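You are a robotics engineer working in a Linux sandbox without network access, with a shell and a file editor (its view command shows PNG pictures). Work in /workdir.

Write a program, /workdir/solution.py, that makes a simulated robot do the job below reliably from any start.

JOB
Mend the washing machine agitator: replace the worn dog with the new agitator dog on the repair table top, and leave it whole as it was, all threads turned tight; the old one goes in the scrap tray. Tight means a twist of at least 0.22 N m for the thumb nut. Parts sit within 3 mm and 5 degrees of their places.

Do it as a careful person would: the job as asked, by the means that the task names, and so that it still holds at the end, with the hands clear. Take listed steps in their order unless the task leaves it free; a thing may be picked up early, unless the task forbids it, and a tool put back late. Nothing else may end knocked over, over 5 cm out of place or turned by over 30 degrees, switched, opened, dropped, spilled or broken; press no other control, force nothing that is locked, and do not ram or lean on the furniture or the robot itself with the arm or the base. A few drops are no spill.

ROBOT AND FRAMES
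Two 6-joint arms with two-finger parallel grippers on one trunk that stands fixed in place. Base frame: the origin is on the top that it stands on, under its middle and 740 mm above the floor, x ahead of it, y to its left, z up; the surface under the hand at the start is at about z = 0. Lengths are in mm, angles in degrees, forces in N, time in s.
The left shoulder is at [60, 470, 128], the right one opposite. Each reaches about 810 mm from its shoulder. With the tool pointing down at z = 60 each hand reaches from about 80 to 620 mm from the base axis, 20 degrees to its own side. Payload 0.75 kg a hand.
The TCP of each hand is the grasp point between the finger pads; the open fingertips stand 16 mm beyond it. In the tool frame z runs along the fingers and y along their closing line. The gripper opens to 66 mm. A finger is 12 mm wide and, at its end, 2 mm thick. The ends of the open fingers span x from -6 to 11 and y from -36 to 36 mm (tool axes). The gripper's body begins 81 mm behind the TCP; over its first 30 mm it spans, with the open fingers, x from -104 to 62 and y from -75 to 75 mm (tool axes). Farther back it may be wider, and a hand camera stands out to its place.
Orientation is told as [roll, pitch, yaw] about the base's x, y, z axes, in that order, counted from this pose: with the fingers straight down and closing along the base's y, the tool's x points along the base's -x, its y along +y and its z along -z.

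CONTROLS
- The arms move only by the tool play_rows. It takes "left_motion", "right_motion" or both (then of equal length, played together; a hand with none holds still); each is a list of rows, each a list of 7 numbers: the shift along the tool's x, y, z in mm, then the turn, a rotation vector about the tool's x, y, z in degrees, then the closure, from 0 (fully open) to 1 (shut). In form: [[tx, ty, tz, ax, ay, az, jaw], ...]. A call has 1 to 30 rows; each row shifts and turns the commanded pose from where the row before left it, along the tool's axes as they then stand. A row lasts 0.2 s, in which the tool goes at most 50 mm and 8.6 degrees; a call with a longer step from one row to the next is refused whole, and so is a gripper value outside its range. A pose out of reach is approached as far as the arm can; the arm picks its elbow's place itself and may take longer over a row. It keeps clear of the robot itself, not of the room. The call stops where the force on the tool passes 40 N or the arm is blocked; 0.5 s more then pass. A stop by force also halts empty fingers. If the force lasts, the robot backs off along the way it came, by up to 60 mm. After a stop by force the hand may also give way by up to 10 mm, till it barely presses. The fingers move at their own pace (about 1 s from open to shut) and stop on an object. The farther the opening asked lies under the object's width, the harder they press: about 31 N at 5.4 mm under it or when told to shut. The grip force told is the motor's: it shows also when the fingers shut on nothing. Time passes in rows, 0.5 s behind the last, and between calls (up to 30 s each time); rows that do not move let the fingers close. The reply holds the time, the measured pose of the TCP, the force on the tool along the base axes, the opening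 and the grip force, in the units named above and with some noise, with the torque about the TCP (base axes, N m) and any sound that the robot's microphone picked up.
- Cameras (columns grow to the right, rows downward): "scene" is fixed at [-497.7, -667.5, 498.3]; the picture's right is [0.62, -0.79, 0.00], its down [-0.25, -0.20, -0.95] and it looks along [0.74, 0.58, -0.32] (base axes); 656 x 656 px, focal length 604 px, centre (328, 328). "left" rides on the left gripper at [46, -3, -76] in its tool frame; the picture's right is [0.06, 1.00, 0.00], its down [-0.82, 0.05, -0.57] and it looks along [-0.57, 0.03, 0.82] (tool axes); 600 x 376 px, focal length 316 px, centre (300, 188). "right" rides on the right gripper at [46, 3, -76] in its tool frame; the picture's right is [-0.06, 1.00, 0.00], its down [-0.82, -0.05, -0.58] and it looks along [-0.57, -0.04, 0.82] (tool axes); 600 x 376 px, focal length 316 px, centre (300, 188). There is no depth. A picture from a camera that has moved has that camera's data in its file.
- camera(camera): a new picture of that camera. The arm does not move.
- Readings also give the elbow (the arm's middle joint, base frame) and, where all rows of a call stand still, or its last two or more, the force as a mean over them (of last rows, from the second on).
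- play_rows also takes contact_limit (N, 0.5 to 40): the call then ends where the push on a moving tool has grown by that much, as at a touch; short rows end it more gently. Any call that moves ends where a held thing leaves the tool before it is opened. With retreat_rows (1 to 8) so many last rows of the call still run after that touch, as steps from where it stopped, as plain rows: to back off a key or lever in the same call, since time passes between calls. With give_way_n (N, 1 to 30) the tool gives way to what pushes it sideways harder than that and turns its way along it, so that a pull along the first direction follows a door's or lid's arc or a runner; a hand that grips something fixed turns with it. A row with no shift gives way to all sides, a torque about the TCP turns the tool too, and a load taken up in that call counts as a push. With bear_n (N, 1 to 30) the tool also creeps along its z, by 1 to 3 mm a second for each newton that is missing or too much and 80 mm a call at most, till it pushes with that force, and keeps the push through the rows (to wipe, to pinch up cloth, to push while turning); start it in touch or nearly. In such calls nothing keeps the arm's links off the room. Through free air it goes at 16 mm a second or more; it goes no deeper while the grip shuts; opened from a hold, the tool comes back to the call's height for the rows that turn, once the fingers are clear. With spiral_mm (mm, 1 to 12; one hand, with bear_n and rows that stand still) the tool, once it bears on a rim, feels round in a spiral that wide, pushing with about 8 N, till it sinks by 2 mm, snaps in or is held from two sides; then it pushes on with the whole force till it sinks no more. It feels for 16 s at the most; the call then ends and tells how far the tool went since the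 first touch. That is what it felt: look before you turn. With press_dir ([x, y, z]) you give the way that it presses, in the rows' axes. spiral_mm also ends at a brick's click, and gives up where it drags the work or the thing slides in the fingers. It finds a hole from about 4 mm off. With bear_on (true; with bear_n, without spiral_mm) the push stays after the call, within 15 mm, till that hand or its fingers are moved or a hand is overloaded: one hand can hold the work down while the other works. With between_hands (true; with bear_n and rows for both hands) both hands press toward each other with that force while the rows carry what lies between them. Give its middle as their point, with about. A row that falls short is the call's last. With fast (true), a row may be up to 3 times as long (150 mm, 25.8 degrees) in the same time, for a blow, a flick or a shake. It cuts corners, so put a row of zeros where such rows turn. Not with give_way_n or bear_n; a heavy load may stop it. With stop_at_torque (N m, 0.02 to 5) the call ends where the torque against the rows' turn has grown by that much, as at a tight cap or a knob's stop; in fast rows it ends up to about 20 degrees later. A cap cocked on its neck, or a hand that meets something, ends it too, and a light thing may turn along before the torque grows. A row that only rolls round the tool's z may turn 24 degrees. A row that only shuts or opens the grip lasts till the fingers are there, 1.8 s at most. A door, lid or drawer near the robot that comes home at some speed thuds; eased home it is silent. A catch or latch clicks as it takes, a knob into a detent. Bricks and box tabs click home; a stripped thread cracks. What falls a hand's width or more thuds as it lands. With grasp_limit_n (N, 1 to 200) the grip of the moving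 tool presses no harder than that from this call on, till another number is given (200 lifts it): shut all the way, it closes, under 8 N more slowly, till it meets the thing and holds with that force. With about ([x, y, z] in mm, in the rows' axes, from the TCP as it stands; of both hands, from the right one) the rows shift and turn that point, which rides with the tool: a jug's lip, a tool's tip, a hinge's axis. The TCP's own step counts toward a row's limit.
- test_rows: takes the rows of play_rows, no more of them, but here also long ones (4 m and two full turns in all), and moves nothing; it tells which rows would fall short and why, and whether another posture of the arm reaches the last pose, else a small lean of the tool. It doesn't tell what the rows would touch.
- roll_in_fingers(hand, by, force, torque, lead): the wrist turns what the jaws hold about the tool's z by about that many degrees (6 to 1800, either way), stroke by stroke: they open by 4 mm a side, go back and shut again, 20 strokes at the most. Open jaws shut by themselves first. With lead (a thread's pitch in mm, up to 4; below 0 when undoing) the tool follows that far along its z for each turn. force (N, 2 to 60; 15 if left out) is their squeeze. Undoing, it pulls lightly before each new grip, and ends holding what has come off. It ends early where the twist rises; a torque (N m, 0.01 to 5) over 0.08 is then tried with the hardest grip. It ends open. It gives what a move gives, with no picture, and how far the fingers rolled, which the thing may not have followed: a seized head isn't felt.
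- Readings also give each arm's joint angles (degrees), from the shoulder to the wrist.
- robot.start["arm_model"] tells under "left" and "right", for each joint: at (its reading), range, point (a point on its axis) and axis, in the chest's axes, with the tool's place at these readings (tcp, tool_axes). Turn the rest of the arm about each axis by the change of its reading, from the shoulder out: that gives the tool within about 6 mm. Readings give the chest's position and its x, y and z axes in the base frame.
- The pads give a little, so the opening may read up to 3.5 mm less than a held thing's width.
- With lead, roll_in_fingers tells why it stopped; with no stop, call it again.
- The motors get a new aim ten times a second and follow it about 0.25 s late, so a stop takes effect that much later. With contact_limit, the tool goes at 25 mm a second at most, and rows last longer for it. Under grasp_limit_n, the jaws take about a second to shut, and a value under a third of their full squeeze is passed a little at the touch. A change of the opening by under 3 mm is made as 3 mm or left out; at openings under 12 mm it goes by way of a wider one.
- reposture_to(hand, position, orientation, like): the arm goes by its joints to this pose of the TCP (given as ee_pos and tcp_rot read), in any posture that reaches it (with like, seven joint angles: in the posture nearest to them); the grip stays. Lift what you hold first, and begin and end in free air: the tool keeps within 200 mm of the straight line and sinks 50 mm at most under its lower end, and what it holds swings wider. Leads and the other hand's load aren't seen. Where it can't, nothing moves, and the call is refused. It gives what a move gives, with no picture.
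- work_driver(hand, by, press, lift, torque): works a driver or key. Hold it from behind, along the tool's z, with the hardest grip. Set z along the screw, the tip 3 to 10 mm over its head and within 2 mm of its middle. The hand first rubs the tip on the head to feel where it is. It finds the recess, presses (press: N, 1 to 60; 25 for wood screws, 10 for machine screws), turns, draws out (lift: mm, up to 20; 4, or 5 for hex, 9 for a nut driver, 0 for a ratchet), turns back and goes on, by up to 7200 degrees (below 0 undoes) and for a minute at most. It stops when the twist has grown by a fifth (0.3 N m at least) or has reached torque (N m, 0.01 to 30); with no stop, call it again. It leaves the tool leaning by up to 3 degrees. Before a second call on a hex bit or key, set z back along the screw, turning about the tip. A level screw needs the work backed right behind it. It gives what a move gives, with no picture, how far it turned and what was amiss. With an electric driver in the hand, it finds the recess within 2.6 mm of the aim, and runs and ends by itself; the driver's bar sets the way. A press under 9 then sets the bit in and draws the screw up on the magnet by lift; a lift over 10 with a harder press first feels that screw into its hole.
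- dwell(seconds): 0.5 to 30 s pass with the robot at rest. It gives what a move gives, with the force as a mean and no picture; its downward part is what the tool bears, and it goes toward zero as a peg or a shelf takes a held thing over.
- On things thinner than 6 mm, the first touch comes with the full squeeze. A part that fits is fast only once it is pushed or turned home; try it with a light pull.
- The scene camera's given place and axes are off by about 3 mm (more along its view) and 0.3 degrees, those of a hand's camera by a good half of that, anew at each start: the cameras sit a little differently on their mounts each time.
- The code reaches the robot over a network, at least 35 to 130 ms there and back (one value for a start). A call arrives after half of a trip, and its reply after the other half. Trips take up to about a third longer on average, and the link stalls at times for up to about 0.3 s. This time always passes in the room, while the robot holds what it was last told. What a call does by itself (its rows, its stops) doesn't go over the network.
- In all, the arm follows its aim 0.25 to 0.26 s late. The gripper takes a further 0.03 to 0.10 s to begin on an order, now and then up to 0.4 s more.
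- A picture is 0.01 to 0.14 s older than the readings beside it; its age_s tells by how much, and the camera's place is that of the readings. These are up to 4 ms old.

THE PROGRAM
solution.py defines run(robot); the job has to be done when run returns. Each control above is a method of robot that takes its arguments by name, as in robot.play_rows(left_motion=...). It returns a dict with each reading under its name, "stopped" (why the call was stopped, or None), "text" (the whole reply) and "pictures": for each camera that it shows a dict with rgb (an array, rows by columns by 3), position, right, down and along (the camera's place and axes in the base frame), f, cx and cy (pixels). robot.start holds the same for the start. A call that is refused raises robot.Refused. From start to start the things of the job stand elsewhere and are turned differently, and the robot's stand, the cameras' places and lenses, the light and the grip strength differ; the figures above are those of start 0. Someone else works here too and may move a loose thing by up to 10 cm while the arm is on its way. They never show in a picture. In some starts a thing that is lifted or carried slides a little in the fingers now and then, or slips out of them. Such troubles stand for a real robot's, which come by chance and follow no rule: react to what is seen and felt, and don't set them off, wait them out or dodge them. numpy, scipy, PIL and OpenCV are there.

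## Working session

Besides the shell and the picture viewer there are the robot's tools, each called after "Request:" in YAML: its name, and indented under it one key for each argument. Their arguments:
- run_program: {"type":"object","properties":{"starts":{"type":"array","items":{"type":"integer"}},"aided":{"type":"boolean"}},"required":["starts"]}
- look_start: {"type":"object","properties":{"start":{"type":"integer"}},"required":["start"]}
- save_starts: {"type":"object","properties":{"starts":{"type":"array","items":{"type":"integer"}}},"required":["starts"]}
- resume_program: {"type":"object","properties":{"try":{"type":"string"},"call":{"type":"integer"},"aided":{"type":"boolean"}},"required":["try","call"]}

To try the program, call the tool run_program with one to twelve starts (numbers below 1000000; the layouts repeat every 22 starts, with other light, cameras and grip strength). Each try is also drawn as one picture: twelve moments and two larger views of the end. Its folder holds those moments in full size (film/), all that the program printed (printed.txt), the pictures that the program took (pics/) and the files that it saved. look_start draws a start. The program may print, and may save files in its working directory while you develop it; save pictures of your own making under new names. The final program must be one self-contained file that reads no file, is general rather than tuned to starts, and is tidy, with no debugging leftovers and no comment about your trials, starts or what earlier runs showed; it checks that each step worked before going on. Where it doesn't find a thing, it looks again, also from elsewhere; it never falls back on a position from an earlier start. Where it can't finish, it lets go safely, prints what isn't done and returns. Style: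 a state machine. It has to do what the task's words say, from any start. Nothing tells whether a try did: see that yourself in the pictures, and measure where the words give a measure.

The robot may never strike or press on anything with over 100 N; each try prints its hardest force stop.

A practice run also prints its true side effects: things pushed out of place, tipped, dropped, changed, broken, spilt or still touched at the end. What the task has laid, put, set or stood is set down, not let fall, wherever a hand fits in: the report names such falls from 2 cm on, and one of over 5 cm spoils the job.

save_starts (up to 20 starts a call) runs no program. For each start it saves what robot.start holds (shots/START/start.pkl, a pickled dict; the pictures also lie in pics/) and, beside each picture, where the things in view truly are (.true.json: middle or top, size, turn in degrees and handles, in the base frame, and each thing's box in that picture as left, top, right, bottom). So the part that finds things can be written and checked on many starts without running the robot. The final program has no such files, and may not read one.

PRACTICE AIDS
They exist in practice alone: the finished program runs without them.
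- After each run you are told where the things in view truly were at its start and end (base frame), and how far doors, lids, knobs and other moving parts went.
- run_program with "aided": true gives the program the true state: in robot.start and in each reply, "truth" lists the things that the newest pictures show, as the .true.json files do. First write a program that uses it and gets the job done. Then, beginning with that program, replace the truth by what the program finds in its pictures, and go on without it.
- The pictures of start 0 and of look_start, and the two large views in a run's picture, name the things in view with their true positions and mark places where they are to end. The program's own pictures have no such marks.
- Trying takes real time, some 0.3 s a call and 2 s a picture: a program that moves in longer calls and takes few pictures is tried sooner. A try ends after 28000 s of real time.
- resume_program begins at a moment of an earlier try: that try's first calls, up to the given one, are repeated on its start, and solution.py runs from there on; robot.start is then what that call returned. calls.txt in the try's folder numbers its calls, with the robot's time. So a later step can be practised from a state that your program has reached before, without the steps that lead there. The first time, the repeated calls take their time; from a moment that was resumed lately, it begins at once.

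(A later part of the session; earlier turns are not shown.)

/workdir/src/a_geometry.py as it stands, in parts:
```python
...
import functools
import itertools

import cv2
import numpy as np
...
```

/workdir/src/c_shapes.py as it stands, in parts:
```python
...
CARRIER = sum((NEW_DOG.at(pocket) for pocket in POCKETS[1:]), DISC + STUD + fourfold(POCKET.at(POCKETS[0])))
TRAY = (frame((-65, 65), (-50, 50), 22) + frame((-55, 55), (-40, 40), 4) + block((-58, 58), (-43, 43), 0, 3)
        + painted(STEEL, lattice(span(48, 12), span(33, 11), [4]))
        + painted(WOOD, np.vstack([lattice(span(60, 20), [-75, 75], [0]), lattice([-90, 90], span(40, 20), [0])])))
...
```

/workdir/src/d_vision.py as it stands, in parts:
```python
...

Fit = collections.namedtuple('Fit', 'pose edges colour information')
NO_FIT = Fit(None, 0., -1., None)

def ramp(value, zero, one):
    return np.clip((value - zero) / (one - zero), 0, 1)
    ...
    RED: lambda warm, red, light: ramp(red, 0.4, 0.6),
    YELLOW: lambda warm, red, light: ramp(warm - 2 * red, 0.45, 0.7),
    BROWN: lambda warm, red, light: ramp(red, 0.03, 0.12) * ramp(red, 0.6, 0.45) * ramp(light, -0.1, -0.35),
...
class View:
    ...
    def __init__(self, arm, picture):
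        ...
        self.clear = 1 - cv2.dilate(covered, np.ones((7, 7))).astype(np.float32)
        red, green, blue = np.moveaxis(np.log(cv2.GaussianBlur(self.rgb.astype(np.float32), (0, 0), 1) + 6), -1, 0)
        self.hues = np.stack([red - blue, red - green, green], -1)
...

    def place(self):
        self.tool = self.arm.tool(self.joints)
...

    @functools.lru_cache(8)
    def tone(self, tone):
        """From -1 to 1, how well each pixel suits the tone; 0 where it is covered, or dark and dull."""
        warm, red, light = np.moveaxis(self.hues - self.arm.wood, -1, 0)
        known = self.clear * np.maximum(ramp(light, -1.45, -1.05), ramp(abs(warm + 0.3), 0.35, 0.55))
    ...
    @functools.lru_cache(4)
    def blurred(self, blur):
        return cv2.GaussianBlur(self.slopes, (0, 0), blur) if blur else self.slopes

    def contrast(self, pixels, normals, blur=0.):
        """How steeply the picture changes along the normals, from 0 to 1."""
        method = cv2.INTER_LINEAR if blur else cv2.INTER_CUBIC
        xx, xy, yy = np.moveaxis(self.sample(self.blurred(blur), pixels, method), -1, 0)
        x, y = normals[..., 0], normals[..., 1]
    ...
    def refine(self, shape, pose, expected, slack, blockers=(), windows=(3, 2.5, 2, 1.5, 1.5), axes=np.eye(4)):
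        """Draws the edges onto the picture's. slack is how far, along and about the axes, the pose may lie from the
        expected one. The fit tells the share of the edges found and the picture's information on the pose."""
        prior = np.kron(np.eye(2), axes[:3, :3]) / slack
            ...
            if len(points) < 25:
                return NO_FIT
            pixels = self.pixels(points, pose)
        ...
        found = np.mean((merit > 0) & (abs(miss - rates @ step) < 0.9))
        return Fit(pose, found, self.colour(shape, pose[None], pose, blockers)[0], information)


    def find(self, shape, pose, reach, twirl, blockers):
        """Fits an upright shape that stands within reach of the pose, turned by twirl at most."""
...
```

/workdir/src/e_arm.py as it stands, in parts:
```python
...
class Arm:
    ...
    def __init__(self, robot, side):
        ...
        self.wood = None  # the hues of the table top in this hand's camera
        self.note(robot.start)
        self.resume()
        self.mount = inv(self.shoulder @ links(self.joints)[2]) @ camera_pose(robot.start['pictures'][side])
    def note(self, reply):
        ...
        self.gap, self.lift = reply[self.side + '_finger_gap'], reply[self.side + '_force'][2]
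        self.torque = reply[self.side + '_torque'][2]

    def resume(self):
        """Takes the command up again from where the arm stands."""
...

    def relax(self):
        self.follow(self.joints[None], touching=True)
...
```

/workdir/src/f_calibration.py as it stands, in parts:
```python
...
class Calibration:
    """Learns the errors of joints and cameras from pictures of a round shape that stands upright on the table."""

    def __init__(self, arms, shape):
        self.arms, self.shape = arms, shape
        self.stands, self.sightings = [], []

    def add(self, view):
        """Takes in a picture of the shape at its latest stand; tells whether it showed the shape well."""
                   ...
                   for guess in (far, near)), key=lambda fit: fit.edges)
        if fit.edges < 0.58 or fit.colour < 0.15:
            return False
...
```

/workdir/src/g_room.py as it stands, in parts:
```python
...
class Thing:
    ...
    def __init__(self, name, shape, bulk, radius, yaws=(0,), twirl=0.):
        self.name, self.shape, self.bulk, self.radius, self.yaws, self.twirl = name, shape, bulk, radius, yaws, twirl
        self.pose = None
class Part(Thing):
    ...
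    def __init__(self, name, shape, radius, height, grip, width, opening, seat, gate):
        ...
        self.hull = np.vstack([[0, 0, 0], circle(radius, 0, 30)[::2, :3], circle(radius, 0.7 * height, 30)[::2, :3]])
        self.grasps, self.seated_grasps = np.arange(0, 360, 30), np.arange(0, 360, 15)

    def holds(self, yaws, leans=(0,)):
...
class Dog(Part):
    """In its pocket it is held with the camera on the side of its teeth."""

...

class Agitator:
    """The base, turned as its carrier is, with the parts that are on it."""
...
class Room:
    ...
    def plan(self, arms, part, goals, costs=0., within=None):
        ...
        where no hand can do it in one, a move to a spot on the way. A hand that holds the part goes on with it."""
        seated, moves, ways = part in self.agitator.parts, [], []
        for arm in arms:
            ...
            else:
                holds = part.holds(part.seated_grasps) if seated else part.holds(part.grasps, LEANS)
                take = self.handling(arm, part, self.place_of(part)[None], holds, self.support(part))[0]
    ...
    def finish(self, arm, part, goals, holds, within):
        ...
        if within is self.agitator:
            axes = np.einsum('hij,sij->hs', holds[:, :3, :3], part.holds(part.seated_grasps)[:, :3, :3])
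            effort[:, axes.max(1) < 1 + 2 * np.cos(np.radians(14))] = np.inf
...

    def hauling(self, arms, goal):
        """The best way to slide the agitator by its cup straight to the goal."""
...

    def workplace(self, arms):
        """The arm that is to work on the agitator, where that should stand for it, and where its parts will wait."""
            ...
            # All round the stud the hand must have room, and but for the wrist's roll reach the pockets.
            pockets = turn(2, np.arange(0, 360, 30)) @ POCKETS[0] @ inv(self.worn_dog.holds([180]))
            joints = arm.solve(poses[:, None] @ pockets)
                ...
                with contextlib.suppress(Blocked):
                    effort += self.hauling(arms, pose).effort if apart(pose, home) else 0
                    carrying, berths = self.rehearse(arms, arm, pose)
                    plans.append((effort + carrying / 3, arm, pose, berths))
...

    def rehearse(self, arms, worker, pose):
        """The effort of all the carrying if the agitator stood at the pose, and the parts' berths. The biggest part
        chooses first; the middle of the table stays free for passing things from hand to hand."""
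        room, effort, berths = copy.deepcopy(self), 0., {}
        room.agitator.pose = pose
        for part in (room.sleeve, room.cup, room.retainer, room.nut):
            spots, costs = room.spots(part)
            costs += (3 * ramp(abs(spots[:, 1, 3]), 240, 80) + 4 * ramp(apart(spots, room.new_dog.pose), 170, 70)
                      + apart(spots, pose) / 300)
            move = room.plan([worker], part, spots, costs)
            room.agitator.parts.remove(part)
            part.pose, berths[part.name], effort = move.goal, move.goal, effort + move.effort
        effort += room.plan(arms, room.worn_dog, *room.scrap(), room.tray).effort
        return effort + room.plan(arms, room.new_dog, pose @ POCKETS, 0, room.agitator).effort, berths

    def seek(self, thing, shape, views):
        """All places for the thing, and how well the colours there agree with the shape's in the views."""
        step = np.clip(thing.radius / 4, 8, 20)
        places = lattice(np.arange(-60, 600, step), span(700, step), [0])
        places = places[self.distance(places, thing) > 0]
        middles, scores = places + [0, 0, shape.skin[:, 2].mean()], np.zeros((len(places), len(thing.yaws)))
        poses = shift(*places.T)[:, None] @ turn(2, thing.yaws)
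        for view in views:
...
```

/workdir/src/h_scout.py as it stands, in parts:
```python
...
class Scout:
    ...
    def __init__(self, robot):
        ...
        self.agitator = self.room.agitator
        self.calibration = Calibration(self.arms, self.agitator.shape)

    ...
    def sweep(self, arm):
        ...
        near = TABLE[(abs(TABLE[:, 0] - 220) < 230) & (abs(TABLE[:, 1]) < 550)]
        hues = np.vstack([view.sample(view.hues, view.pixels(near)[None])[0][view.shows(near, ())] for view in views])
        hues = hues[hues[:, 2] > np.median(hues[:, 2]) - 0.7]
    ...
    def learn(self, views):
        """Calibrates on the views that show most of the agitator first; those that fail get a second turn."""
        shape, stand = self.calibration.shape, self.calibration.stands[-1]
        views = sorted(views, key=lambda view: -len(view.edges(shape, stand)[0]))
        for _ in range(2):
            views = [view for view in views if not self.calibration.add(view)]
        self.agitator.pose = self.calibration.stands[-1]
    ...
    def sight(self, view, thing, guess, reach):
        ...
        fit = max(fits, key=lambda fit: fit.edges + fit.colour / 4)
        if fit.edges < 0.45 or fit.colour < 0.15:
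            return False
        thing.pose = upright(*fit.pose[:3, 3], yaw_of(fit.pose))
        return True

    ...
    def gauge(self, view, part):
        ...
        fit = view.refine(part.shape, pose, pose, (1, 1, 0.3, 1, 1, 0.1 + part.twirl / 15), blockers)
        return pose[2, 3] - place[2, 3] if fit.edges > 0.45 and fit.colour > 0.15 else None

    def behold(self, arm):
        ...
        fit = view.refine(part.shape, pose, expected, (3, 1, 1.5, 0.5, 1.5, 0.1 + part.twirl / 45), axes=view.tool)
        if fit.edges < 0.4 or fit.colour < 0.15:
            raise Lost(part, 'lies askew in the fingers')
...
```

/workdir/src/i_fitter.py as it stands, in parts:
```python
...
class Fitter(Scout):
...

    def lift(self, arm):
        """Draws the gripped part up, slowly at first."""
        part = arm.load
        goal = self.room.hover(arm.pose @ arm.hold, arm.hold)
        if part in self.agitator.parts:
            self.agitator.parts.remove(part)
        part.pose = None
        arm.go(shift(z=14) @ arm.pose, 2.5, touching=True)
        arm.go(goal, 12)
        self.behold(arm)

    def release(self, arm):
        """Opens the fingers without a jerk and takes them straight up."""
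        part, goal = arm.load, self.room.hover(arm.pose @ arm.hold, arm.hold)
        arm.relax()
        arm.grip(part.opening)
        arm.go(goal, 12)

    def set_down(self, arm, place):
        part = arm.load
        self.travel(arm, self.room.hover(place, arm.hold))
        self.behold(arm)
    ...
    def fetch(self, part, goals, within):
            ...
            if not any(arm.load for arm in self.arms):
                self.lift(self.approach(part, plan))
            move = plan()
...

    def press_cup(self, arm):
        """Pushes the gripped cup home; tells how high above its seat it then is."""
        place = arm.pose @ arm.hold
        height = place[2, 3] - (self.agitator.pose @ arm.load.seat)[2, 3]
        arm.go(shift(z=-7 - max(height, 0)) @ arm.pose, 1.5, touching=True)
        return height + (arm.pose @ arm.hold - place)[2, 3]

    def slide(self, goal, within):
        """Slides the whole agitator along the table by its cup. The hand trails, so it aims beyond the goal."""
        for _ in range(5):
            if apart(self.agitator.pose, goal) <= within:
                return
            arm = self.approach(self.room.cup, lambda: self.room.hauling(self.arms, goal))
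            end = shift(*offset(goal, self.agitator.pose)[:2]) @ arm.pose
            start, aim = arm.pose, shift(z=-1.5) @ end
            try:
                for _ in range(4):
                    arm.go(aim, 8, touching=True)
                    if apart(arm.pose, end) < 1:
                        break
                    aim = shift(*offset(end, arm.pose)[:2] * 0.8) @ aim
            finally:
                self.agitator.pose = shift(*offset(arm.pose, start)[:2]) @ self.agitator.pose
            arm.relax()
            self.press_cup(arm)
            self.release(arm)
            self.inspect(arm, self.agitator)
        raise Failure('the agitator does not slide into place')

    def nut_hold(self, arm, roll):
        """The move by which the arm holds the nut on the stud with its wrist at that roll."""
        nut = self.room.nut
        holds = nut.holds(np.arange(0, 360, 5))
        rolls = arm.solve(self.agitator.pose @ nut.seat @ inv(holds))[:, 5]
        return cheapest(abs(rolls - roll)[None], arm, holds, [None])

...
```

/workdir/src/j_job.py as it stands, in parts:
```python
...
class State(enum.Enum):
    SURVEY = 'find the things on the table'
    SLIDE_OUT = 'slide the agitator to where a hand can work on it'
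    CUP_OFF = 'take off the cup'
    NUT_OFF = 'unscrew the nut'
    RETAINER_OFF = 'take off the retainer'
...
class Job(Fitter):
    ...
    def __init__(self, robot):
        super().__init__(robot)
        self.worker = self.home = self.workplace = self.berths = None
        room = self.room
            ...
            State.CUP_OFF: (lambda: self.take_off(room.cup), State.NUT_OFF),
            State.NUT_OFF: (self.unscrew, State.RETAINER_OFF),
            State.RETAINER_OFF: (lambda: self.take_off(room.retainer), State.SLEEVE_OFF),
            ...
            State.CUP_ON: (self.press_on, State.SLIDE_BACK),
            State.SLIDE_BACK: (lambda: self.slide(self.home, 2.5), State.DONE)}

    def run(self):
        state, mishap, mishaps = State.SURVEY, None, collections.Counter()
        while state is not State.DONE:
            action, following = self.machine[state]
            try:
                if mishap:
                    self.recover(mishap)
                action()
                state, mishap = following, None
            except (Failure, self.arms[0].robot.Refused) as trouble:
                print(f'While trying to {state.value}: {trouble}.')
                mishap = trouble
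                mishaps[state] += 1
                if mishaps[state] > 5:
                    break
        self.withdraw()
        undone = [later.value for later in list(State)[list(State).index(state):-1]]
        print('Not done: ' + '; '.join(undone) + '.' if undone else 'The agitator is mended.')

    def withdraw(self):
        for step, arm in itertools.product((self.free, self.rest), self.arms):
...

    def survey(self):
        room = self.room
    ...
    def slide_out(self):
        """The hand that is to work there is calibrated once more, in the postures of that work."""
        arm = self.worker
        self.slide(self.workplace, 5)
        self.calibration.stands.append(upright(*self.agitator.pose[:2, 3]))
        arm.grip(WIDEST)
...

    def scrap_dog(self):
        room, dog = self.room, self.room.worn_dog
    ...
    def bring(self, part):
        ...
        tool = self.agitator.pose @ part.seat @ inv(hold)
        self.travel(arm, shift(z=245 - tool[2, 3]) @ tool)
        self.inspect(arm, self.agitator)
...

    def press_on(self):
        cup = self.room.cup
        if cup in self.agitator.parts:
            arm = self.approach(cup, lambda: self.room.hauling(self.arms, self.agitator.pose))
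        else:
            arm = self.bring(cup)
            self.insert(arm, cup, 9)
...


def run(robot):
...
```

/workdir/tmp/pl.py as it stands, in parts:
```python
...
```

View /workdir/tmp/m.png

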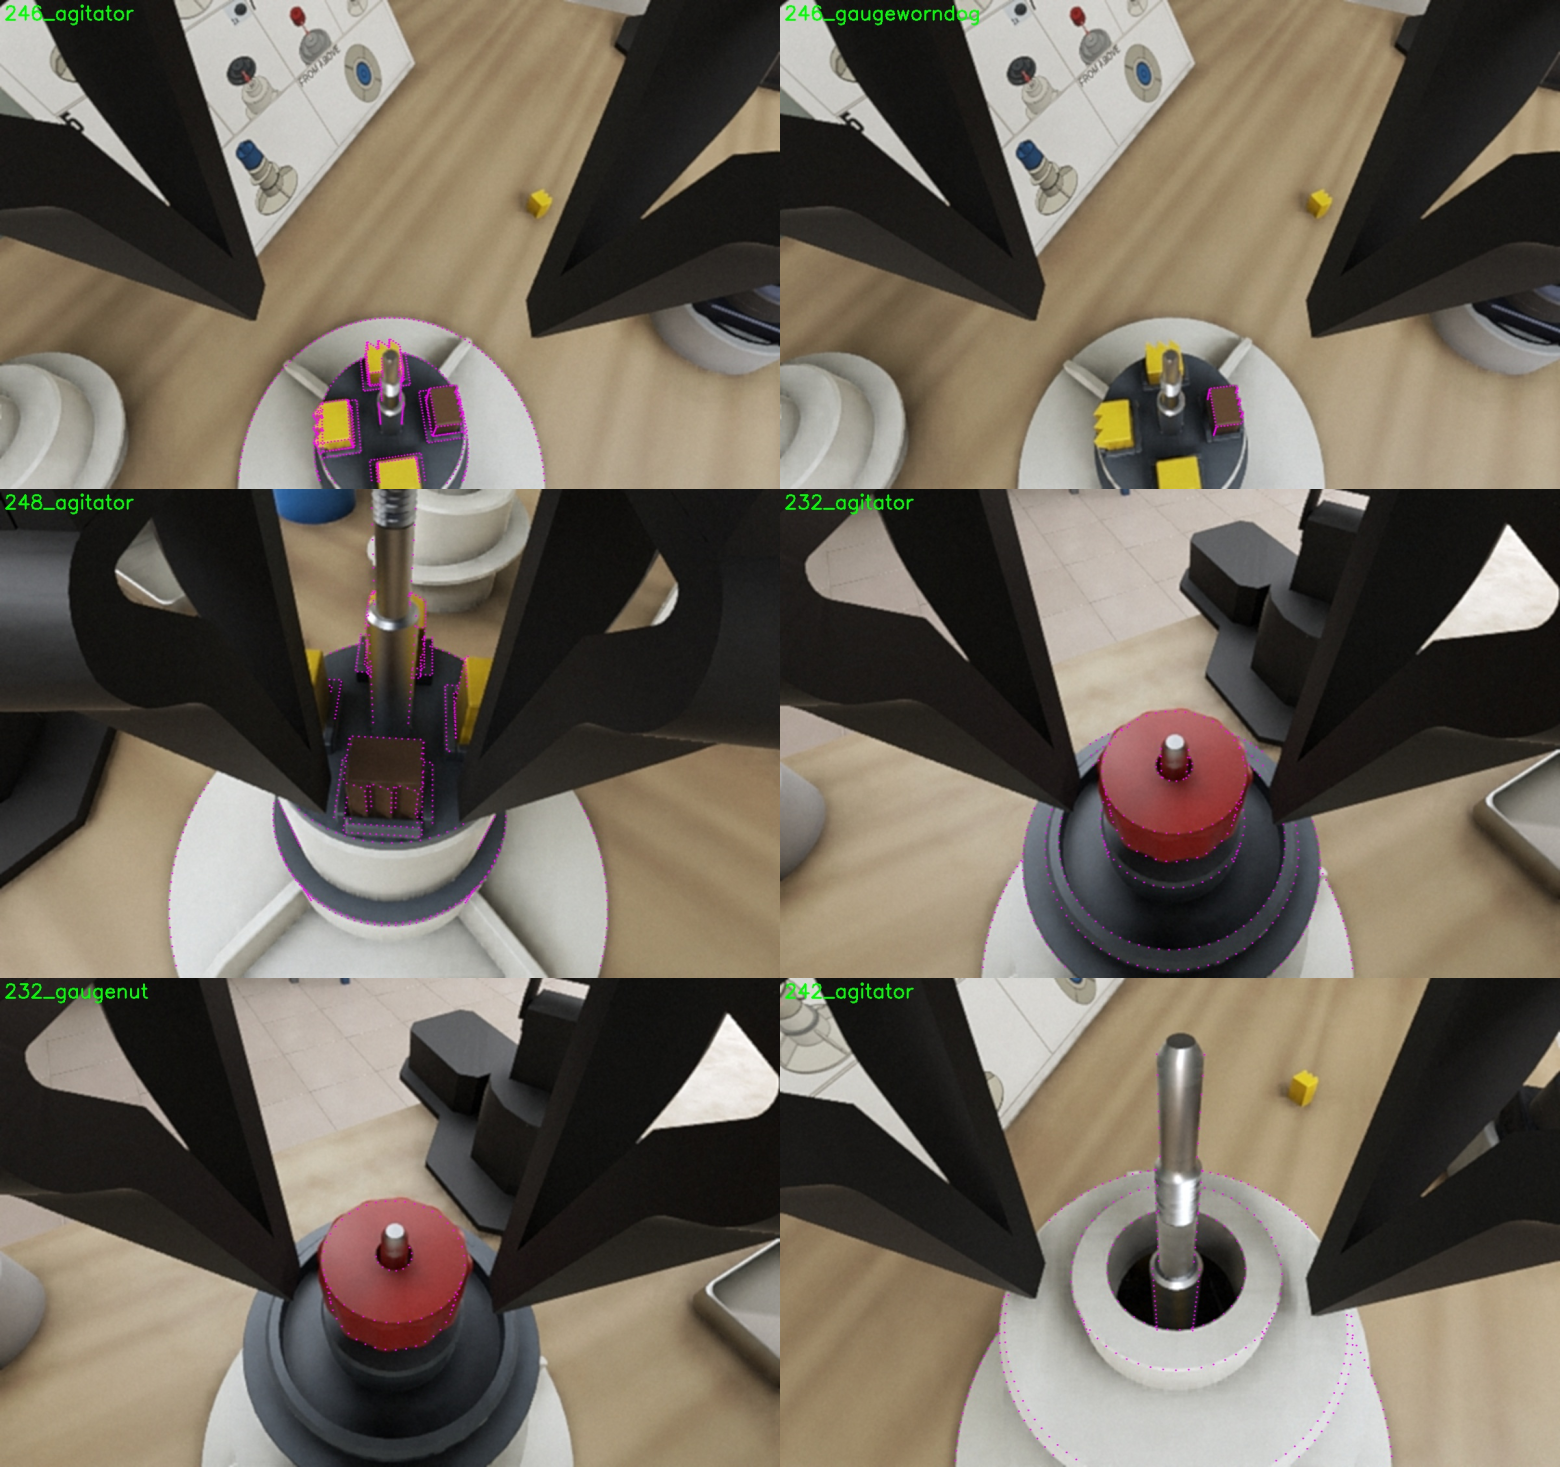

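```bash
cd /workdir && cp -r src tmp/src_024 && cat > tmp/ed.py <<'E'
def sub(path, old, new):
    s=open('/workdir/'+path).read()
    assert s.count(old)==1, (path, s.count(old), old[:70])
    open('/workdir/'+path,'w').write(s.replace(old,new))
def between(path, first, last, new):
    """replace from first up to (not including) last"""
    s=open('/workdir/'+path).read()
    assert s.count(first)==1, (path, s.count(first), first[:70])
    i=s.index(first); j=s.index(last,i+1) if last else len(s)
    open('/workdir/'+path,'w').write(s[:i]+new+s[j:])
E
cat > tmp/e1.py <<'E'
exec(open('/workdir/tmp/ed.py').read())
# shapes
between('src/c_shapes.py','TRAY = (','        + painted(STEEL','''TRAY = (frame((-64.7, 64.7), (-49.7, 49.7), 21) + frame((-62, 62), (-47, 47), 21.5) + block((-58, 58), (-43, 43), 0, 3)
''')
# vision
between('src/d_vision.py',"Fit = collections","def ramp",'''class Fit(collections.namedtuple('Fit', 'pose edges colour information', defaults=(None, 0., -1., None))):
    """With the share of the edges that were found, the colours' agreement, and the information on the pose."""

    @property
    def good(self):
        return self.edges > 0.4 and self.edges + self.colour > 0.6


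''')
sub('src/d_vision.py','return NO_FIT','return Fit()')
sub('src/d_vision.py','ramp(warm - 2 * red, 0.45, 0.7)','ramp(warm - 2.5 * red, 0.25, 0.5) * ramp(warm, 0.1, 0.3)')
between('src/d_vision.py',"        red, green, blue = np.moveaxis","    def place(self)","\n")
sub('src/d_vision.py','''    @functools.lru_cache(8)
    def tone(''','''    @functools.lru_cache(2)
    def hues(self):
        red, green, blue = np.moveaxis(np.log(cv2.GaussianBlur(self.rgb.astype(np.float32), (0, 0), 1) + 6), -1, 0)
        return np.stack([red - blue, red - green, green], -1)

    @functools.lru_cache(8)
    def tone(''')
sub('src/d_vision.py','self.hues - self.arm.wood','self.hues() - self.arm.wood')
between('src/d_vision.py',"    def blurred(","    def contrast",'''    def slopes(self, blur):
        """The products of the picture's slopes across and down."""
        if blur:
            return cv2.GaussianBlur(self.slopes(0), (0, 0), blur)
        level = cv2.GaussianBlur(np.sqrt(self.rgb.astype(np.float32) + 4) * 16, (0, 0), 0.7)
        level = 0.55 * level + 0.45 * level.mean(2, keepdims=True)
        across, down = (cv2.Scharr(level, -1, *order) / 32 for order in ((1, 0), (0, 1)))
        return np.stack([(across * across).mean(2), (across * down).mean(2), (down * down).mean(2)], -1)

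''')
sub('src/d_vision.py','self.blurred(blur)','self.slopes(blur)')
sub('src/d_vision.py','blur=0.):','blur=0):')
sub('src/d_vision.py','''        expected one. The fit tells the share of the edges found and the picture's information on the pose."""''','''        expected one."""''')
sub('src/d_vision.py','information)\n\n\n    def find','information)\n\n    def find')
# arm
sub('src/e_arm.py','''        self.note(robot.start)
''','''        self.snapped = True  # unless a pop was heard since the last snap
        self.note(robot.start)
''')
sub('src/e_arm.py','''        self.torque = reply[self.side + '_torque'][2]
''','''        self.torque = reply[self.side + '_torque'][2]
        self.heard += re.findall(r'heard: (\\w+)', reply['text'])
''')
sub('src/e_arm.py',"        self.snapped = True  # unless a pop was heard since the last snap\n","        self.heard = []  # the sounds that this arm's moves have made\n")
sub('src/a_geometry.py','import itertools\n','import itertools\nimport re\n')
sub('src/e_arm.py','''    def relax(self):''','''    def pull(self, height):
        """Pulls up a little; tells whether the hand came along, and else goes back."""
        start = self.pose
        self.go(shift(z=height) @ start, 2, touching=True)
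        if self.pose[2, 3] > start[2, 3] + height / 2:
            return True
        self.go(start, 2, touching=True)
        return False

    def relax(self):''')
# calibration
sub('src/f_calibration.py','''pictures of a round shape that stands upright on the table."""

    def __init__(self, arms, shape):
        self.arms, self.shape = arms, shape
''','''pictures of the agitator, which stands upright on the table."""

    def __init__(self, arms):
        self.arms = arms
''')
s=open('/workdir/src/f_calibration.py').read().replace('self.shape','shape').replace('def add(self, view):','def add(self, view, shape):').replace('< 400','< 250').replace('fit.edges < 0.58 or fit.colour < 0.15','fit.edges < 0.58 or not fit.good')
open('/workdir/src/f_calibration.py','w').write(s)
# room
sub('src/g_room.py',"        self.grasps, self.seated_grasps = np.arange(0, 360, 30), np.arange(0, 360, 15)\n","        self.grasps = np.arange(0, 360, 30)\n        self.seated_holds = self.holds(self.grasps)\n")
between('src/g_room.py','    """In its pocket it is held','class Agitator','''    """In its pocket it is held upright with the camera outside, or leaning out with the camera inside."""

    def __init__(self, name, shape):
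        super().__init__(name, shape, radius=12, height=22, grip=25, width=17.3, opening=32, seat=112, gate=121)
        self.sides = self.grasps = np.arange(0, 360, 90)
        self.seat, self.twirl = POCKETS[0], 45
        self.seated_holds = np.vstack([self.holds([180]), self.holds([0], [30])])


''')
sub('src/g_room.py','part.holds(part.seated_grasps) if seated','part.seated_holds if seated')
sub('src/g_room.py','part.holds(part.seated_grasps)[:, :3, :3]','part.seated_holds[:, :3, :3]')
sub('src/g_room.py','inv(self.worn_dog.holds([180]))','inv(self.worn_dog.seated_holds[0])')
between('src/g_room.py','    def hauling(','    def workplace','''    def seating(self, arm, part):
        """The easiest way for the arm to hold the part on its seat."""
        goals = (self.agitator.pose @ part.seat)[None]
        effort = self.handling(arm, part, goals, part.seated_holds, self.agitator)
        return best_of([cheapest(effort, arm, part.seated_holds, goals)], f'no hand can reach the {part.name}')

    def hauling(self, arms, part, goal):
        """The best way to slide the agitator by the part straight to the goal."""
        start, moves = self.agitator.pose, []
        poses = nudge(start, np.linspace(0, 1, 7)[:, None] * offset(goal, start) * [1, 1, 0, 0, 0, 0])
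        room = self.distance(poses[:, :3, 3], self.agitator) - self.agitator.radius
        holds = part.holds(np.arange(0, 360, 15), span(40, 10))
        for arm in arms:
            effort = self.handling(arm, part, poses @ part.seat, holds, self.agitator).max(0, keepdims=True)
            cramped = 6 * ramp(room[1:].min(), 60, 10) ** 2 if room.min() > min(12, room[0] - 1) else np.inf
            moves.append(cheapest(effort + cramped, arm, holds, poses[-1:]))
        return best_of(moves, 'no hand can slide the agitator')

''')
sub('src/g_room.py','''                    effort += self.hauling(arms, pose).effort if apart(pose, home) else 0
''','''                    effort += sum(self.hauling(arms, part, pose).effort for part in (self.nut, self.cup)) / 2
''')
between('src/g_room.py','    def rehearse(','    def seek','''    def rehearse(self, arms, worker, pose):
        """The effort of all the carrying if the agitator stood at the pose, and the parts' berths. The biggest part
        chooses first; the middle of the table stays free for passing things from hand to hand. The cup comes off
        before the agitator is slid, so it must wait out of the way."""
        room, effort, berths = copy.deepcopy(self), 0., {}
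        track = np.linspace(self.agitator.pose, pose, 8)
        for part in (room.sleeve, room.retainer, room.nut, room.cup):
            room.agitator.pose = track[0 if part is room.cup else -1]
            spots, costs = room.spots(part)
            costs += (3 * ramp(abs(spots[:, 1, 3]), 240, 80) + 4 * ramp(apart(spots, room.new_dog.pose), 170, 70)
                      + apart(spots, pose) / 300)
            if part is room.cup:
                costs += np.minimum(room.handling(worker, part, spots, part.seated_holds[::3]).min(1), 10)
                costs[apart(spots[:, None], track).min(1) < room.agitator.radius + part.radius + 25] = np.inf
            move = room.plan(arms if part is room.cup else [worker], part, spots[costs < np.inf], costs[costs < np.inf])
            room.agitator.parts.remove(part)
            part.pose, berths[part.name], effort = move.goal, move.goal, effort + move.effort
        room.agitator.pose = pose
        effort += room.plan(arms, room.worn_dog, *room.scrap(), room.tray).effort
        return effort + room.plan(arms, room.new_dog, pose @ POCKETS, 0, room.agitator).effort, berths

''')
# scout
sub('src/h_scout.py','Calibration(self.arms, self.agitator.shape)','Calibration(self.arms)')
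sub('src/h_scout.py','view.sample(view.hues, view','view.sample(view.hues(), view')
sub('src/h_scout.py','shape, stand = self.calibration.shape, self','shape, stand = self.agitator.shape, self')
sub('src/h_scout.py','''        for _ in range(2):
            views = [view for view in views if not self.calibration.add(view)]''','''        for _ in range(min(len(views), 2)):
            views = [view for view in views if not self.calibration.add(view, shape)]''')
sub('src/h_scout.py','''        if fit.edges < 0.45 or fit.colour < 0.15:
            return False
        thing.pose = upright(*fit.pose[:3, 3], yaw_of(fit.pose))
        return True''','''        if fit.good:
            thing.pose = upright(*fit.pose[:3, 3], yaw_of(fit.pose))
        return fit.good''')
sub('src/h_scout.py','if fit.edges > 0.45 and fit.colour > 0.15 else None','if fit.good else None')
sub('src/h_scout.py','if fit.edges < 0.4 or fit.colour < 0.15:','if not fit.good:')
# fitter
between('src/i_fitter.py','    def lift(','    def release','''    def lift(self, arm):
        """Draws the gripped part up, slowly at first; tells whether it came loose."""
        part = arm.load
        goal = self.room.hover(arm.pose @ arm.hold, arm.hold)
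        if not arm.pull(10 if part is self.room.cup else 7):
            return False
        if part in self.agitator.parts:
            self.agitator.parts.remove(part)
        part.pose = None
        arm.go(shift(z=8) @ arm.pose, 3, touching=True)
        arm.go(goal, 12)
        self.behold(arm)
        return True

    def take(self, part, plan):
        arm = self.approach(part, plan)
        if not self.lift(arm):
            raise Lost(part, 'is stuck')
        return arm

''')
sub('src/i_fitter.py','self.lift(self.approach(part, plan))','self.take(part, plan)')
between('src/i_fitter.py','    def press_cup(','    def nut_hold','''    def press_cup(self, arm):
        """Pushes the gripped cup down, ever harder, till it snaps home."""
        start = arm.pose
        arm.heard.clear()
        for depth in range(3, 31, 3):
            arm.follow(arm.solve(shift(z=-depth) @ start)[None], touching=True)
            if 'snap' in arm.heard or arm.lift > 27:
                return

    def slide(self, part, goal):
        """Slides the whole agitator along the table by the part. The hand trails, so it aims beyond the goal."""
        for _ in range(5):
            if apart(self.agitator.pose, goal) < 5:
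                return
            for arm in self.arms:
                arm.heard.clear()
            arm = self.approach(part, lambda: self.room.hauling(self.arms, part, goal))
            end = shift(*offset(goal, self.agitator.pose)[:2]) @ arm.pose
            start, aim = arm.pose, shift(z=-1.5) @ end
            try:
                for _ in range(4):
                    arm.go(aim, 8, touching=True)
                    if apart(arm.pose, end) < 1:
                        break
                    aim = shift(*offset(end, arm.pose)[:2] * 0.8) @ aim
            finally:
                self.agitator.pose = shift(*offset(arm.pose, start)[:2]) @ self.agitator.pose
            if 'pop' in arm.heard:
                arm.relax()
                self.press_cup(arm)
            self.release(arm)
            self.inspect(arm, self.agitator)
        raise Failure('the agitator does not slide into place')

''')
# job
between('src/j_job.py',"    SURVEY = '","    NUT_OFF = '",'''    CALIBRATE = 'find the agitator'
    SURVEY = 'find the other things on the table'
    CUP_OFF = 'take off the cup'
    SLIDE_OUT = 'slide the agitator to where a hand can work on it'
''')
between('src/j_job.py',"        self.worker = self.home","            State.NUT_OFF: (self.unscrew",'''        self.state, self.views = State.CALIBRATE, []
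        self.worker = self.home = self.workplace = self.berths = None
        room = self.room
        self.machine = {  # state: what it does, and the next state
            State.CALIBRATE: (self.calibrate, State.SURVEY),
            State.SURVEY: (self.survey, State.CUP_OFF),
            State.CUP_OFF: (lambda: self.take_off(room.cup), State.SLIDE_OUT),
            State.SLIDE_OUT: (self.slide_out, State.NUT_OFF),
''')
sub('src/j_job.py','self.slide(self.home, 2.5)','self.slide(room.cup, self.home)')
between('src/j_job.py',"    def run(self):","    def withdraw",'''    def run(self):
        mishap, mishaps = None, collections.Counter()
        while self.state is not State.DONE and mishaps[self.state] < 6:
            action, following = self.machine[self.state]
            try:
                if mishap:
                    self.recover(mishap)
                action()
                self.state, mishap = following, None
            except (Failure, self.arms[0].robot.Refused) as trouble:
                print(f'While trying to {self.state.value}: {trouble}.')
                mishap = trouble
                mishaps[self.state] += 1
        self.withdraw()
        undone = [state.value for state in list(State)[list(State).index(self.state):-1]]
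        print('Not done: ' + '; '.join(undone) + '.' if undone else 'The agitator is mended.')

''')
between('src/j_job.py',"    def survey(self):","    def scrap_dog",'''    def calibrate(self):
        views = [view for arm in self.arms for view in self.sweep(arm)]
        self.guess(self.agitator, CUP.at(self.room.cup.seat), views)
        self.calibration.stands.append(self.agitator.pose)
        self.learn(views)
        for view in views:
            view.place()
        self.guess(self.room.leaflet, LEAFLET, views)
        for arm in self.arms[::-1]:
            views += self.circle_agitator(arm, 4, 320)
        for view in views:
            view.place()
        self.views, self.home = views, self.agitator.pose

    def survey(self):
        room = self.room
        for thing in (room.leaflet, room.tray, room.new_dog):
            self.views += self.locate(thing, self.views)
        room.note_clutter(self.views)
        self.worker, self.workplace, self.berths = room.workplace(self.arms)
        self.views.clear()

    def take_off(self, part):
        if part in self.agitator.parts:
            berth = self.berths[part.name]
            self.put_aside(self.take(part, lambda: self.room.plan(self.arms, part, berth[None])), berth)

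    def slide_out(self):
        """The hand that is to work there is calibrated once more, in the postures of that work."""
        arm, nut, home = self.worker, self.room.nut, self.calibration.stands[0]
        self.slide(nut, self.workplace)
        self.calibration.stands.append(upright(*self.agitator.pose[:2, 3]))
        arm.grip(WIDEST)
        self.circle_agitator(arm, 2, 260)
        for roll in (-140, -50, 50, 140):
            self.travel(arm, shift(z=90) @ self.agitator.pose @ nut.seat @ inv(self.nut_hold(arm, roll).hold))
            self.learn([arm.look()])
        self.home = shift(*offset(self.calibration.stands[0], home)[:2]) @ self.home

    def unscrew(self):
        """Near the thread's end, a light pull after each stroke tells whether the nut has come off."""
        arm, nut = self.worker, self.room.nut
        if nut not in self.agitator.parts:
            return
        self.approach(nut, lambda: self.nut_hold(arm, 150))
        for stroke in range(14):
            self.turn_nut(arm, -150 - arm.joints[5], 0 if stroke else 4)
            if (nut.seat[2, 3] > NUT_LOOSE - 0.3 or stroke > 7) and self.lift(arm):
                self.put_aside(arm, self.berths[nut.name])
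                return
            self.regrip_nut(arm, 150)
        raise Failure('the nut does not come off')

    def find_worn_dog(self):
        """Turns the model of the carrier till the worn dog lies in its first pocket; the round parts are to come
        back as they stood. The new dog is to be held as the worn one is."""
        arm, room, agitator = self.worker, self.room, self.agitator
        self.travel(arm, shift(z=60) @ agitator.pose @ shift(z=NUT_DOWN) @ inv(self.nut_hold(arm, 0).hold))
        arm.grip(WIDEST)
        view = arm.look()
        agitator.pose = view.search(agitator.shape, agitator.pose, shifts(3, 1.5), 1.5, yaws=np.arange(0, 90, 3))
        colours = [view.colour(WORN_DOG, pose[None], pose)[0] - view.colour(NEW_DOG, pose[None], pose)[0]
                   for pose in agitator.pose @ POCKETS]
        agitator.pose = agitator.pose @ turn(2, 90 * np.argmax(colours))
        if not self.sight(view, agitator, agitator.pose, 6) or self.gauge(view, room.worn_dog) is None:
            raise Lost(agitator, 'does not show its worn dog')
        for part in (room.sleeve, room.retainer, room.cup):
            part.seat = upright(0, 0, part.seat[2, 3], -yaw_of(agitator.pose))
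        room.new_dog.seated_holds = room.seating(arm, room.worn_dog).hold[None]

''')
between('src/j_job.py',"        arm = self.worker\n        hold = part.holds","        self.travel(arm, shift(z=245",'''        arm = self.worker
        tool = self.agitator.pose @ part.seat @ inv(self.room.seating(arm, part).hold)
''')
between('src/j_job.py',"    def press_on(self):","def run(robot)",'''    def press_on(self):
        cup = self.room.cup
        if cup in self.agitator.parts:
            arm = self.approach(cup, lambda: self.room.seating(self.worker, cup))
        else:
            arm = self.bring(cup)
            self.insert(arm, cup, 9)
        self.press_cup(arm)
        self.release(arm)
        self.check_seat(arm, cup, 3 if 'snap' in arm.heard else 0.8)


''')
E
python3 tmp/e1.py && tools/mk.sh && python3 - <<'E'
exec(open('/workdir/tools/dev.py').read())
d=Dog('x',NEW_DOG)
for h in d.seated_holds:
    T=POCKETS[0]@inv(h); print(T[:3,3],T[:3,2],carry(T,[[46,0,-76],[42,0,-90],[0,0,-85]]))
E
```

```text
1648 solution.py
[ 27.35   0.   137.  ] [ 0.  0. -1.] [[ 73.35  -0.   213.  ]
 [ 69.35  -0.   227.  ]
 [ 27.35   0.   222.  ]]
[ 31.85   0.   135.79] [-0.5   0.   -0.87] [[ 30.01   0.   224.61]
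 [ 40.48   0.   234.74]
 [ 74.35   0.   209.41]]
```

```bash
cd /workdir && cat > tmp/e2.py <<'E'
exec(open('/workdir/tmp/ed.py').read())
sub('src/g_room.py','part.seated_holds if seated else part.holds(part.grasps, LEANS)','part.seated_holds if on_stud else part.holds(part.grasps, LEANS)')
sub('src/g_room.py','seated, moves, ways = part in self.agitator.parts, [], []','on_stud, moves, ways = part in self.agitator.parts and part is not self.cup, [], []')
between('tools/hooks.py',"wrap(Calibration, 'add'","wrap(Scout, 'fly'","""wrap(Calibration, 'add', lambda s, r, v, sh: f"{r} {v.arm.side} {P(s.stands[-1])} {true_of('agitator')} {overlay('cal')} " + (str(v.arm.errors[:9]) if r else ''))
""")
between('tools/hooks.py',"wrap(Fitter, 'press_cup'","wrap(Room, 'workplace'","""wrap(Fitter, 'press_cup', lambda s, r, a: f"F {a.lift} {P(a.pose @ a.hold)}")
wrap(Arm, 'pull', lambda s, r, *a: f"{r} F {s.lift} {P(s.pose)}")
""")
sub('tools/hooks.py',"('survey', 'slide_out',","('calibrate', 'survey', 'slide_out',")
between('tools/hooks.py',"def run(robot):",None,'''def things(job):
    r = job.room
    return {t.name: t for t in (r.agitator, r.tray, r.leaflet, r.cup, r.nut, r.retainer, r.sleeve, r.worn_dog, r.new_dog)}
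def snapshot(job):
    d = dict(state=job.state.name, arms=[{k: (v and v.name if k == 'load' else v) for k, v in vars(a).items() if k != 'robot'} for a in job.arms],
             things={n: {k: v for k, v in vars(t).items() if k in ('pose', 'seat') or (k == 'seated_holds' and n == 'new dog')} for n, t in things(job).items()},
             parts=[p.name for p in job.agitator.parts], clutter=job.room.clutter, stands=job.calibration.stands,
             sightings=[(s.arm.side, *s[1:]) for s in job.calibration.sightings], worker=job.worker and job.worker.side,
             home=job.home, workplace=job.workplace, berths=job.berths, start={k: {a: b for a, b in v.items() if a != 'rgb'} for k, v in _S['start'].items()})
    pickle.dump(d, open(f"snap_{_S['calls']}_{job.state.name}.pkl", 'wb'))
def restore(robot, run, call):
    import glob
    d = pickle.load(open(glob.glob(f'/workdir/runs/{run}/snap_{call}_*.pkl')[0], 'rb'))
    robot.start = dict(robot.start, pictures=d['start']); job = Job(robot); T = things(job); A = {a.side: a for a in job.arms}
    for a, v in zip(job.arms, d['arms']): vars(a).update(v); a.load = T.get(v['load'])
    for n, v in d['things'].items(): vars(T[n]).update(v)
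    job.agitator.parts[:] = [T[n] for n in d['parts']]; job.room.clutter = d['clutter']; job.calibration.stands = d['stands']
    job.calibration.sightings = [Sighting(A[s[0]], *s[1:]) for s in d['sightings']]
    job.worker, job.home, job.workplace, job.berths, job.state = A.get(d['worker']), d['home'], d['workplace'], d['berths'], State[d['state']]
    _S['calls'] = call
    return job
RESUME = None; STOP = None
class Halt(BaseException): pass
def run(robot):
    global JOB
    try:
        robot = Proxy(robot)
        JOB = restore(robot, *RESUME) if RESUME else Job(robot); _S['start'] = robot.start['pictures']
        def entered(action):
            def f():
                log('STATE', JOB.state.name, f'cpu {time.process_time():.0f}', 'mem', resource.getrusage(0).ru_maxrss // 1024); snapshot(JOB)
                if JOB.state.name == STOP: raise Halt
                action()
            return f
        JOB.machine = {k: (entered(a), n) for k, (a, n) in JOB.machine.items()}
        JOB.run()
    except Halt: pass
    except Exception: log(traceback.format_exc()); _print(traceback.format_exc()[-600:])
    finally: log('end', f'cpu {time.process_time():.0f}', 'mem', resource.getrusage(0).ru_maxrss // 1024); pickle.dump(_S['views'], open('views.pkl', 'wb'))
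''')
sub('tools/hooks.py','import pickle, time,','import resource, pickle, time,')
E
python3 tmp/e2.py && tools/mk.sh tools/hooks.py && sed -i 's/v\.hues,/v.hues(),/g' tmp/sv.py && cat > tmp/t5.py <<'E'
exec(open('/workdir/tmp/pl.py').read())
import resource
for s in map(int,sys.argv[1:]):
    arms,views,r=setup(s); t=time.time()
    try:
        a,p,b=r.workplace(arms)
        m=r.plan(arms,r.cup,b['cup'][None]); h=r.hauling(arms,r.nut,p)
        print(s,a.side,xy(r.agitator.pose),'->',xy(p),{k[:3]:xy(v) for k,v in b.items()},'cup by',m.arm.side,round(m.effort,1),round(180-tilt_of(inv(m.hold))),'haul',h.arm.side,round(h.effort,1),round(180-tilt_of(inv(h.hold))),f'{time.time()-t:.0f}s',resource.getrusage(0).ru_maxrss//1024,flush=True)
    except Failure as e: print(s,'FAIL',e,flush=True)
E
(python3 tmp/t5.py 0 1 2 3 4 5 6 7 8 9 10 > tmp/o1.txt 2>&1 &) ; python3 tmp/t5.py 11 12 13 14 15 16 17 18 19 20 21 > tmp/o2.txt 2>&1; sleep 20; cat tmp/o1.txt tmp/o2.txt
```

```text
1767 solution.py
0 right (199,-99,-104) -> (249,-279,-104) {'sle': '(290,-575,180)', 'ret': '(290,-50,-60)', 'nut': '(340,-425,120)', 'cup': '(415,-600,180)'} cup by right 1.2 0 haul right 1.0 10 22s 214
1 left (142,231,-90) -> (202,221,-90) {'sle': '(440,250,-60)', 'ret': '(440,425,-60)', 'nut': '(390,550,-0)', 'cup': '(515,575,-0)'} cup by left 1.6 0 haul left 1.4 10 5s 242
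2 right (86,-255,-90) -> (176,-255,-90) {'sle': '(415,-225,-120)', 'ret': '(290,-50,-120)', 'nut': '(190,-600,180)', 'cup': '(440,-50,180)'} cup by right 2.6 15 haul right 7.3 20 3s 242
3 left (103,222,-113) -> (203,212,-113) {'sle': '(440,250,-60)', 'ret': '(390,425,-60)', 'nut': '(240,400,-0)', 'cup': '(515,500,-120)'} cup by left 2.4 15 haul left 2.1 20 5s 242
4 right (131,-230,-128) -> (201,-220,-128) {'sle': '(465,-200,180)', 'ret': '(215,-600,120)', 'nut': '(265,-375,120)', 'cup': '(340,-100,-60)'} cup by right 1.6 15 haul right 1.8 10 5s 278
5 right (107,-213,-58) -> (207,-203,-58) {'sle': '(440,-250,-60)', 'ret': '(215,-600,180)', 'nut': '(290,-350,180)', 'cup': '(365,-100,-120)'} cup by right 2.4 15 haul right 1.4 20 3s 278
6 left (249,17,-87) -> (229,107,-87) {'sle': '(290,450,-0)', 'ret': '(515,375,-60)', 'nut': '(190,300,-60)', 'cup': '(390,600,60)'} cup by left 1.6 15 haul left 2.1 0 5s 278
7 left (203,244,-55) -> (203,244,-55) {'sle': '(440,300,-0)', 'ret': '(440,500,-0)', 'nut': '(515,600,-0)', 'cup': '(515,150,60)'} cup by left 0.2 0 haul left 0.1 0 7s 278
8 left (166,186,-106) -> (186,246,-106) {'sle': '(290,600,-0)', 'ret': '(515,325,-60)', 'nut': '(515,475,-60)', 'cup': '(465,575,-0)'} cup by left 1.1 0 haul left 2.1 10 5s 278
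9 right (197,-115,-95) -> (247,-105,-95) {'sle': '(240,-600,180)', 'ret': '(465,-75,-120)', 'nut': '(265,-450,-60)', 'cup': '(265,-300,-120)'} cup by right 1.1 0 haul right 4.2 10 5s 278
10 left (204,224,-54) -> (204,224,-54) {'sle': '(415,350,-0)', 'ret': '(465,525,-0)', 'nut': '(240,400,-60)', 'cup': '(515,425,120)'} cup by left 0.2 0 haul left 0.0 0 7s 278
11 left (77,231,-143) -> (197,231,-143) {'sle': '(440,250,-120)', 'ret': '(415,425,-120)', 'nut': '(390,550,-60)', 'cup': '(515,550,-0)'} cup by left 3.2 30 haul left 4.3 30 4s 205
12 left (195,7,-106) -> (235,97,-106) {'sle': '(515,250,-60)', 'ret': '(290,475,-60)', 'nut': '(165,300,-120)', 'cup': '(440,425,-0)'} cup by left 2.4 15 haul left 5.9 20 6s 292
13 right (131,-220,-118) -> (171,-260,-118) {'sle': '(215,-600,120)', 'ret': '(365,-100,-120)', 'nut': '(265,-125,-120)', 'cup': '(465,-75,60)'} cup by right 1.8 15 haul right 4.7 10 1s 292
14 left (91,212,-125) -> (201,212,-125) {'sle': '(415,325,-60)', 'ret': '(415,500,-60)', 'nut': '(315,600,-60)', 'cup': '(515,200,60)'} cup by left 3.3 30 haul left 2.0 30 5s 292
15 right (216,-103,-117) -> (236,-133,-117) {'sle': '(465,-175,-120)', 'ret': '(190,-600,120)', 'nut': '(140,-300,-60)', 'cup': '(415,-25,-120)'} cup by right 1.0 0 haul right 0.9 0 5s 292
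16 left (150,235,-68) -> (220,255,-68) {'sle': '(465,250,-60)', 'ret': '(440,425,-60)', 'nut': '(440,575,-0)', 'cup': '(365,125,-0)'} cup by left 1.0 0 haul left 1.8 10 5s 292
17 left (83,201,-91) -> (203,211,-91) {'sle': '(440,250,-60)', 'ret': '(390,425,-60)', 'nut': '(265,400,-60)', 'cup': '(390,600,-60)'} cup by left 3.2 30 haul left 1.9 30 4s 292
18 right (211,-142,-57) -> (281,-122,-57) {'sle': '(290,-375,-120)', 'ret': '(265,-550,-120)', 'nut': '(165,-275,-0)', 'cup': '(465,-100,-120)'} cup by right 0.5 0 haul right 0.5 0 14s 292
19 right (194,-45,-94) -> (234,-155,-94) {'sle': '(240,-600,180)', 'ret': '(265,-450,-60)', 'nut': '(315,-325,-120)', 'cup': '(390,-25,180)'} cup by right 2.2 15 haul right 1.5 20 5s 292
20 left (152,211,-109) -> (172,261,-109) {'sle': '(415,350,-60)', 'ret': '(465,525,-60)', 'nut': '(340,600,-0)', 'cup': '(515,425,-60)'} cup by left 1.4 0 haul left 4.1 10 3s 292
21 right (36,-238,-86) -> (206,-138,-86) {'sle': '(240,-600,180)', 'ret': '(240,-425,-120)', 'nut': '(415,-50,-120)', 'cup': '(340,0,180)'} cup by right 4.2 30 haul right 6.8 40 2s 292
```

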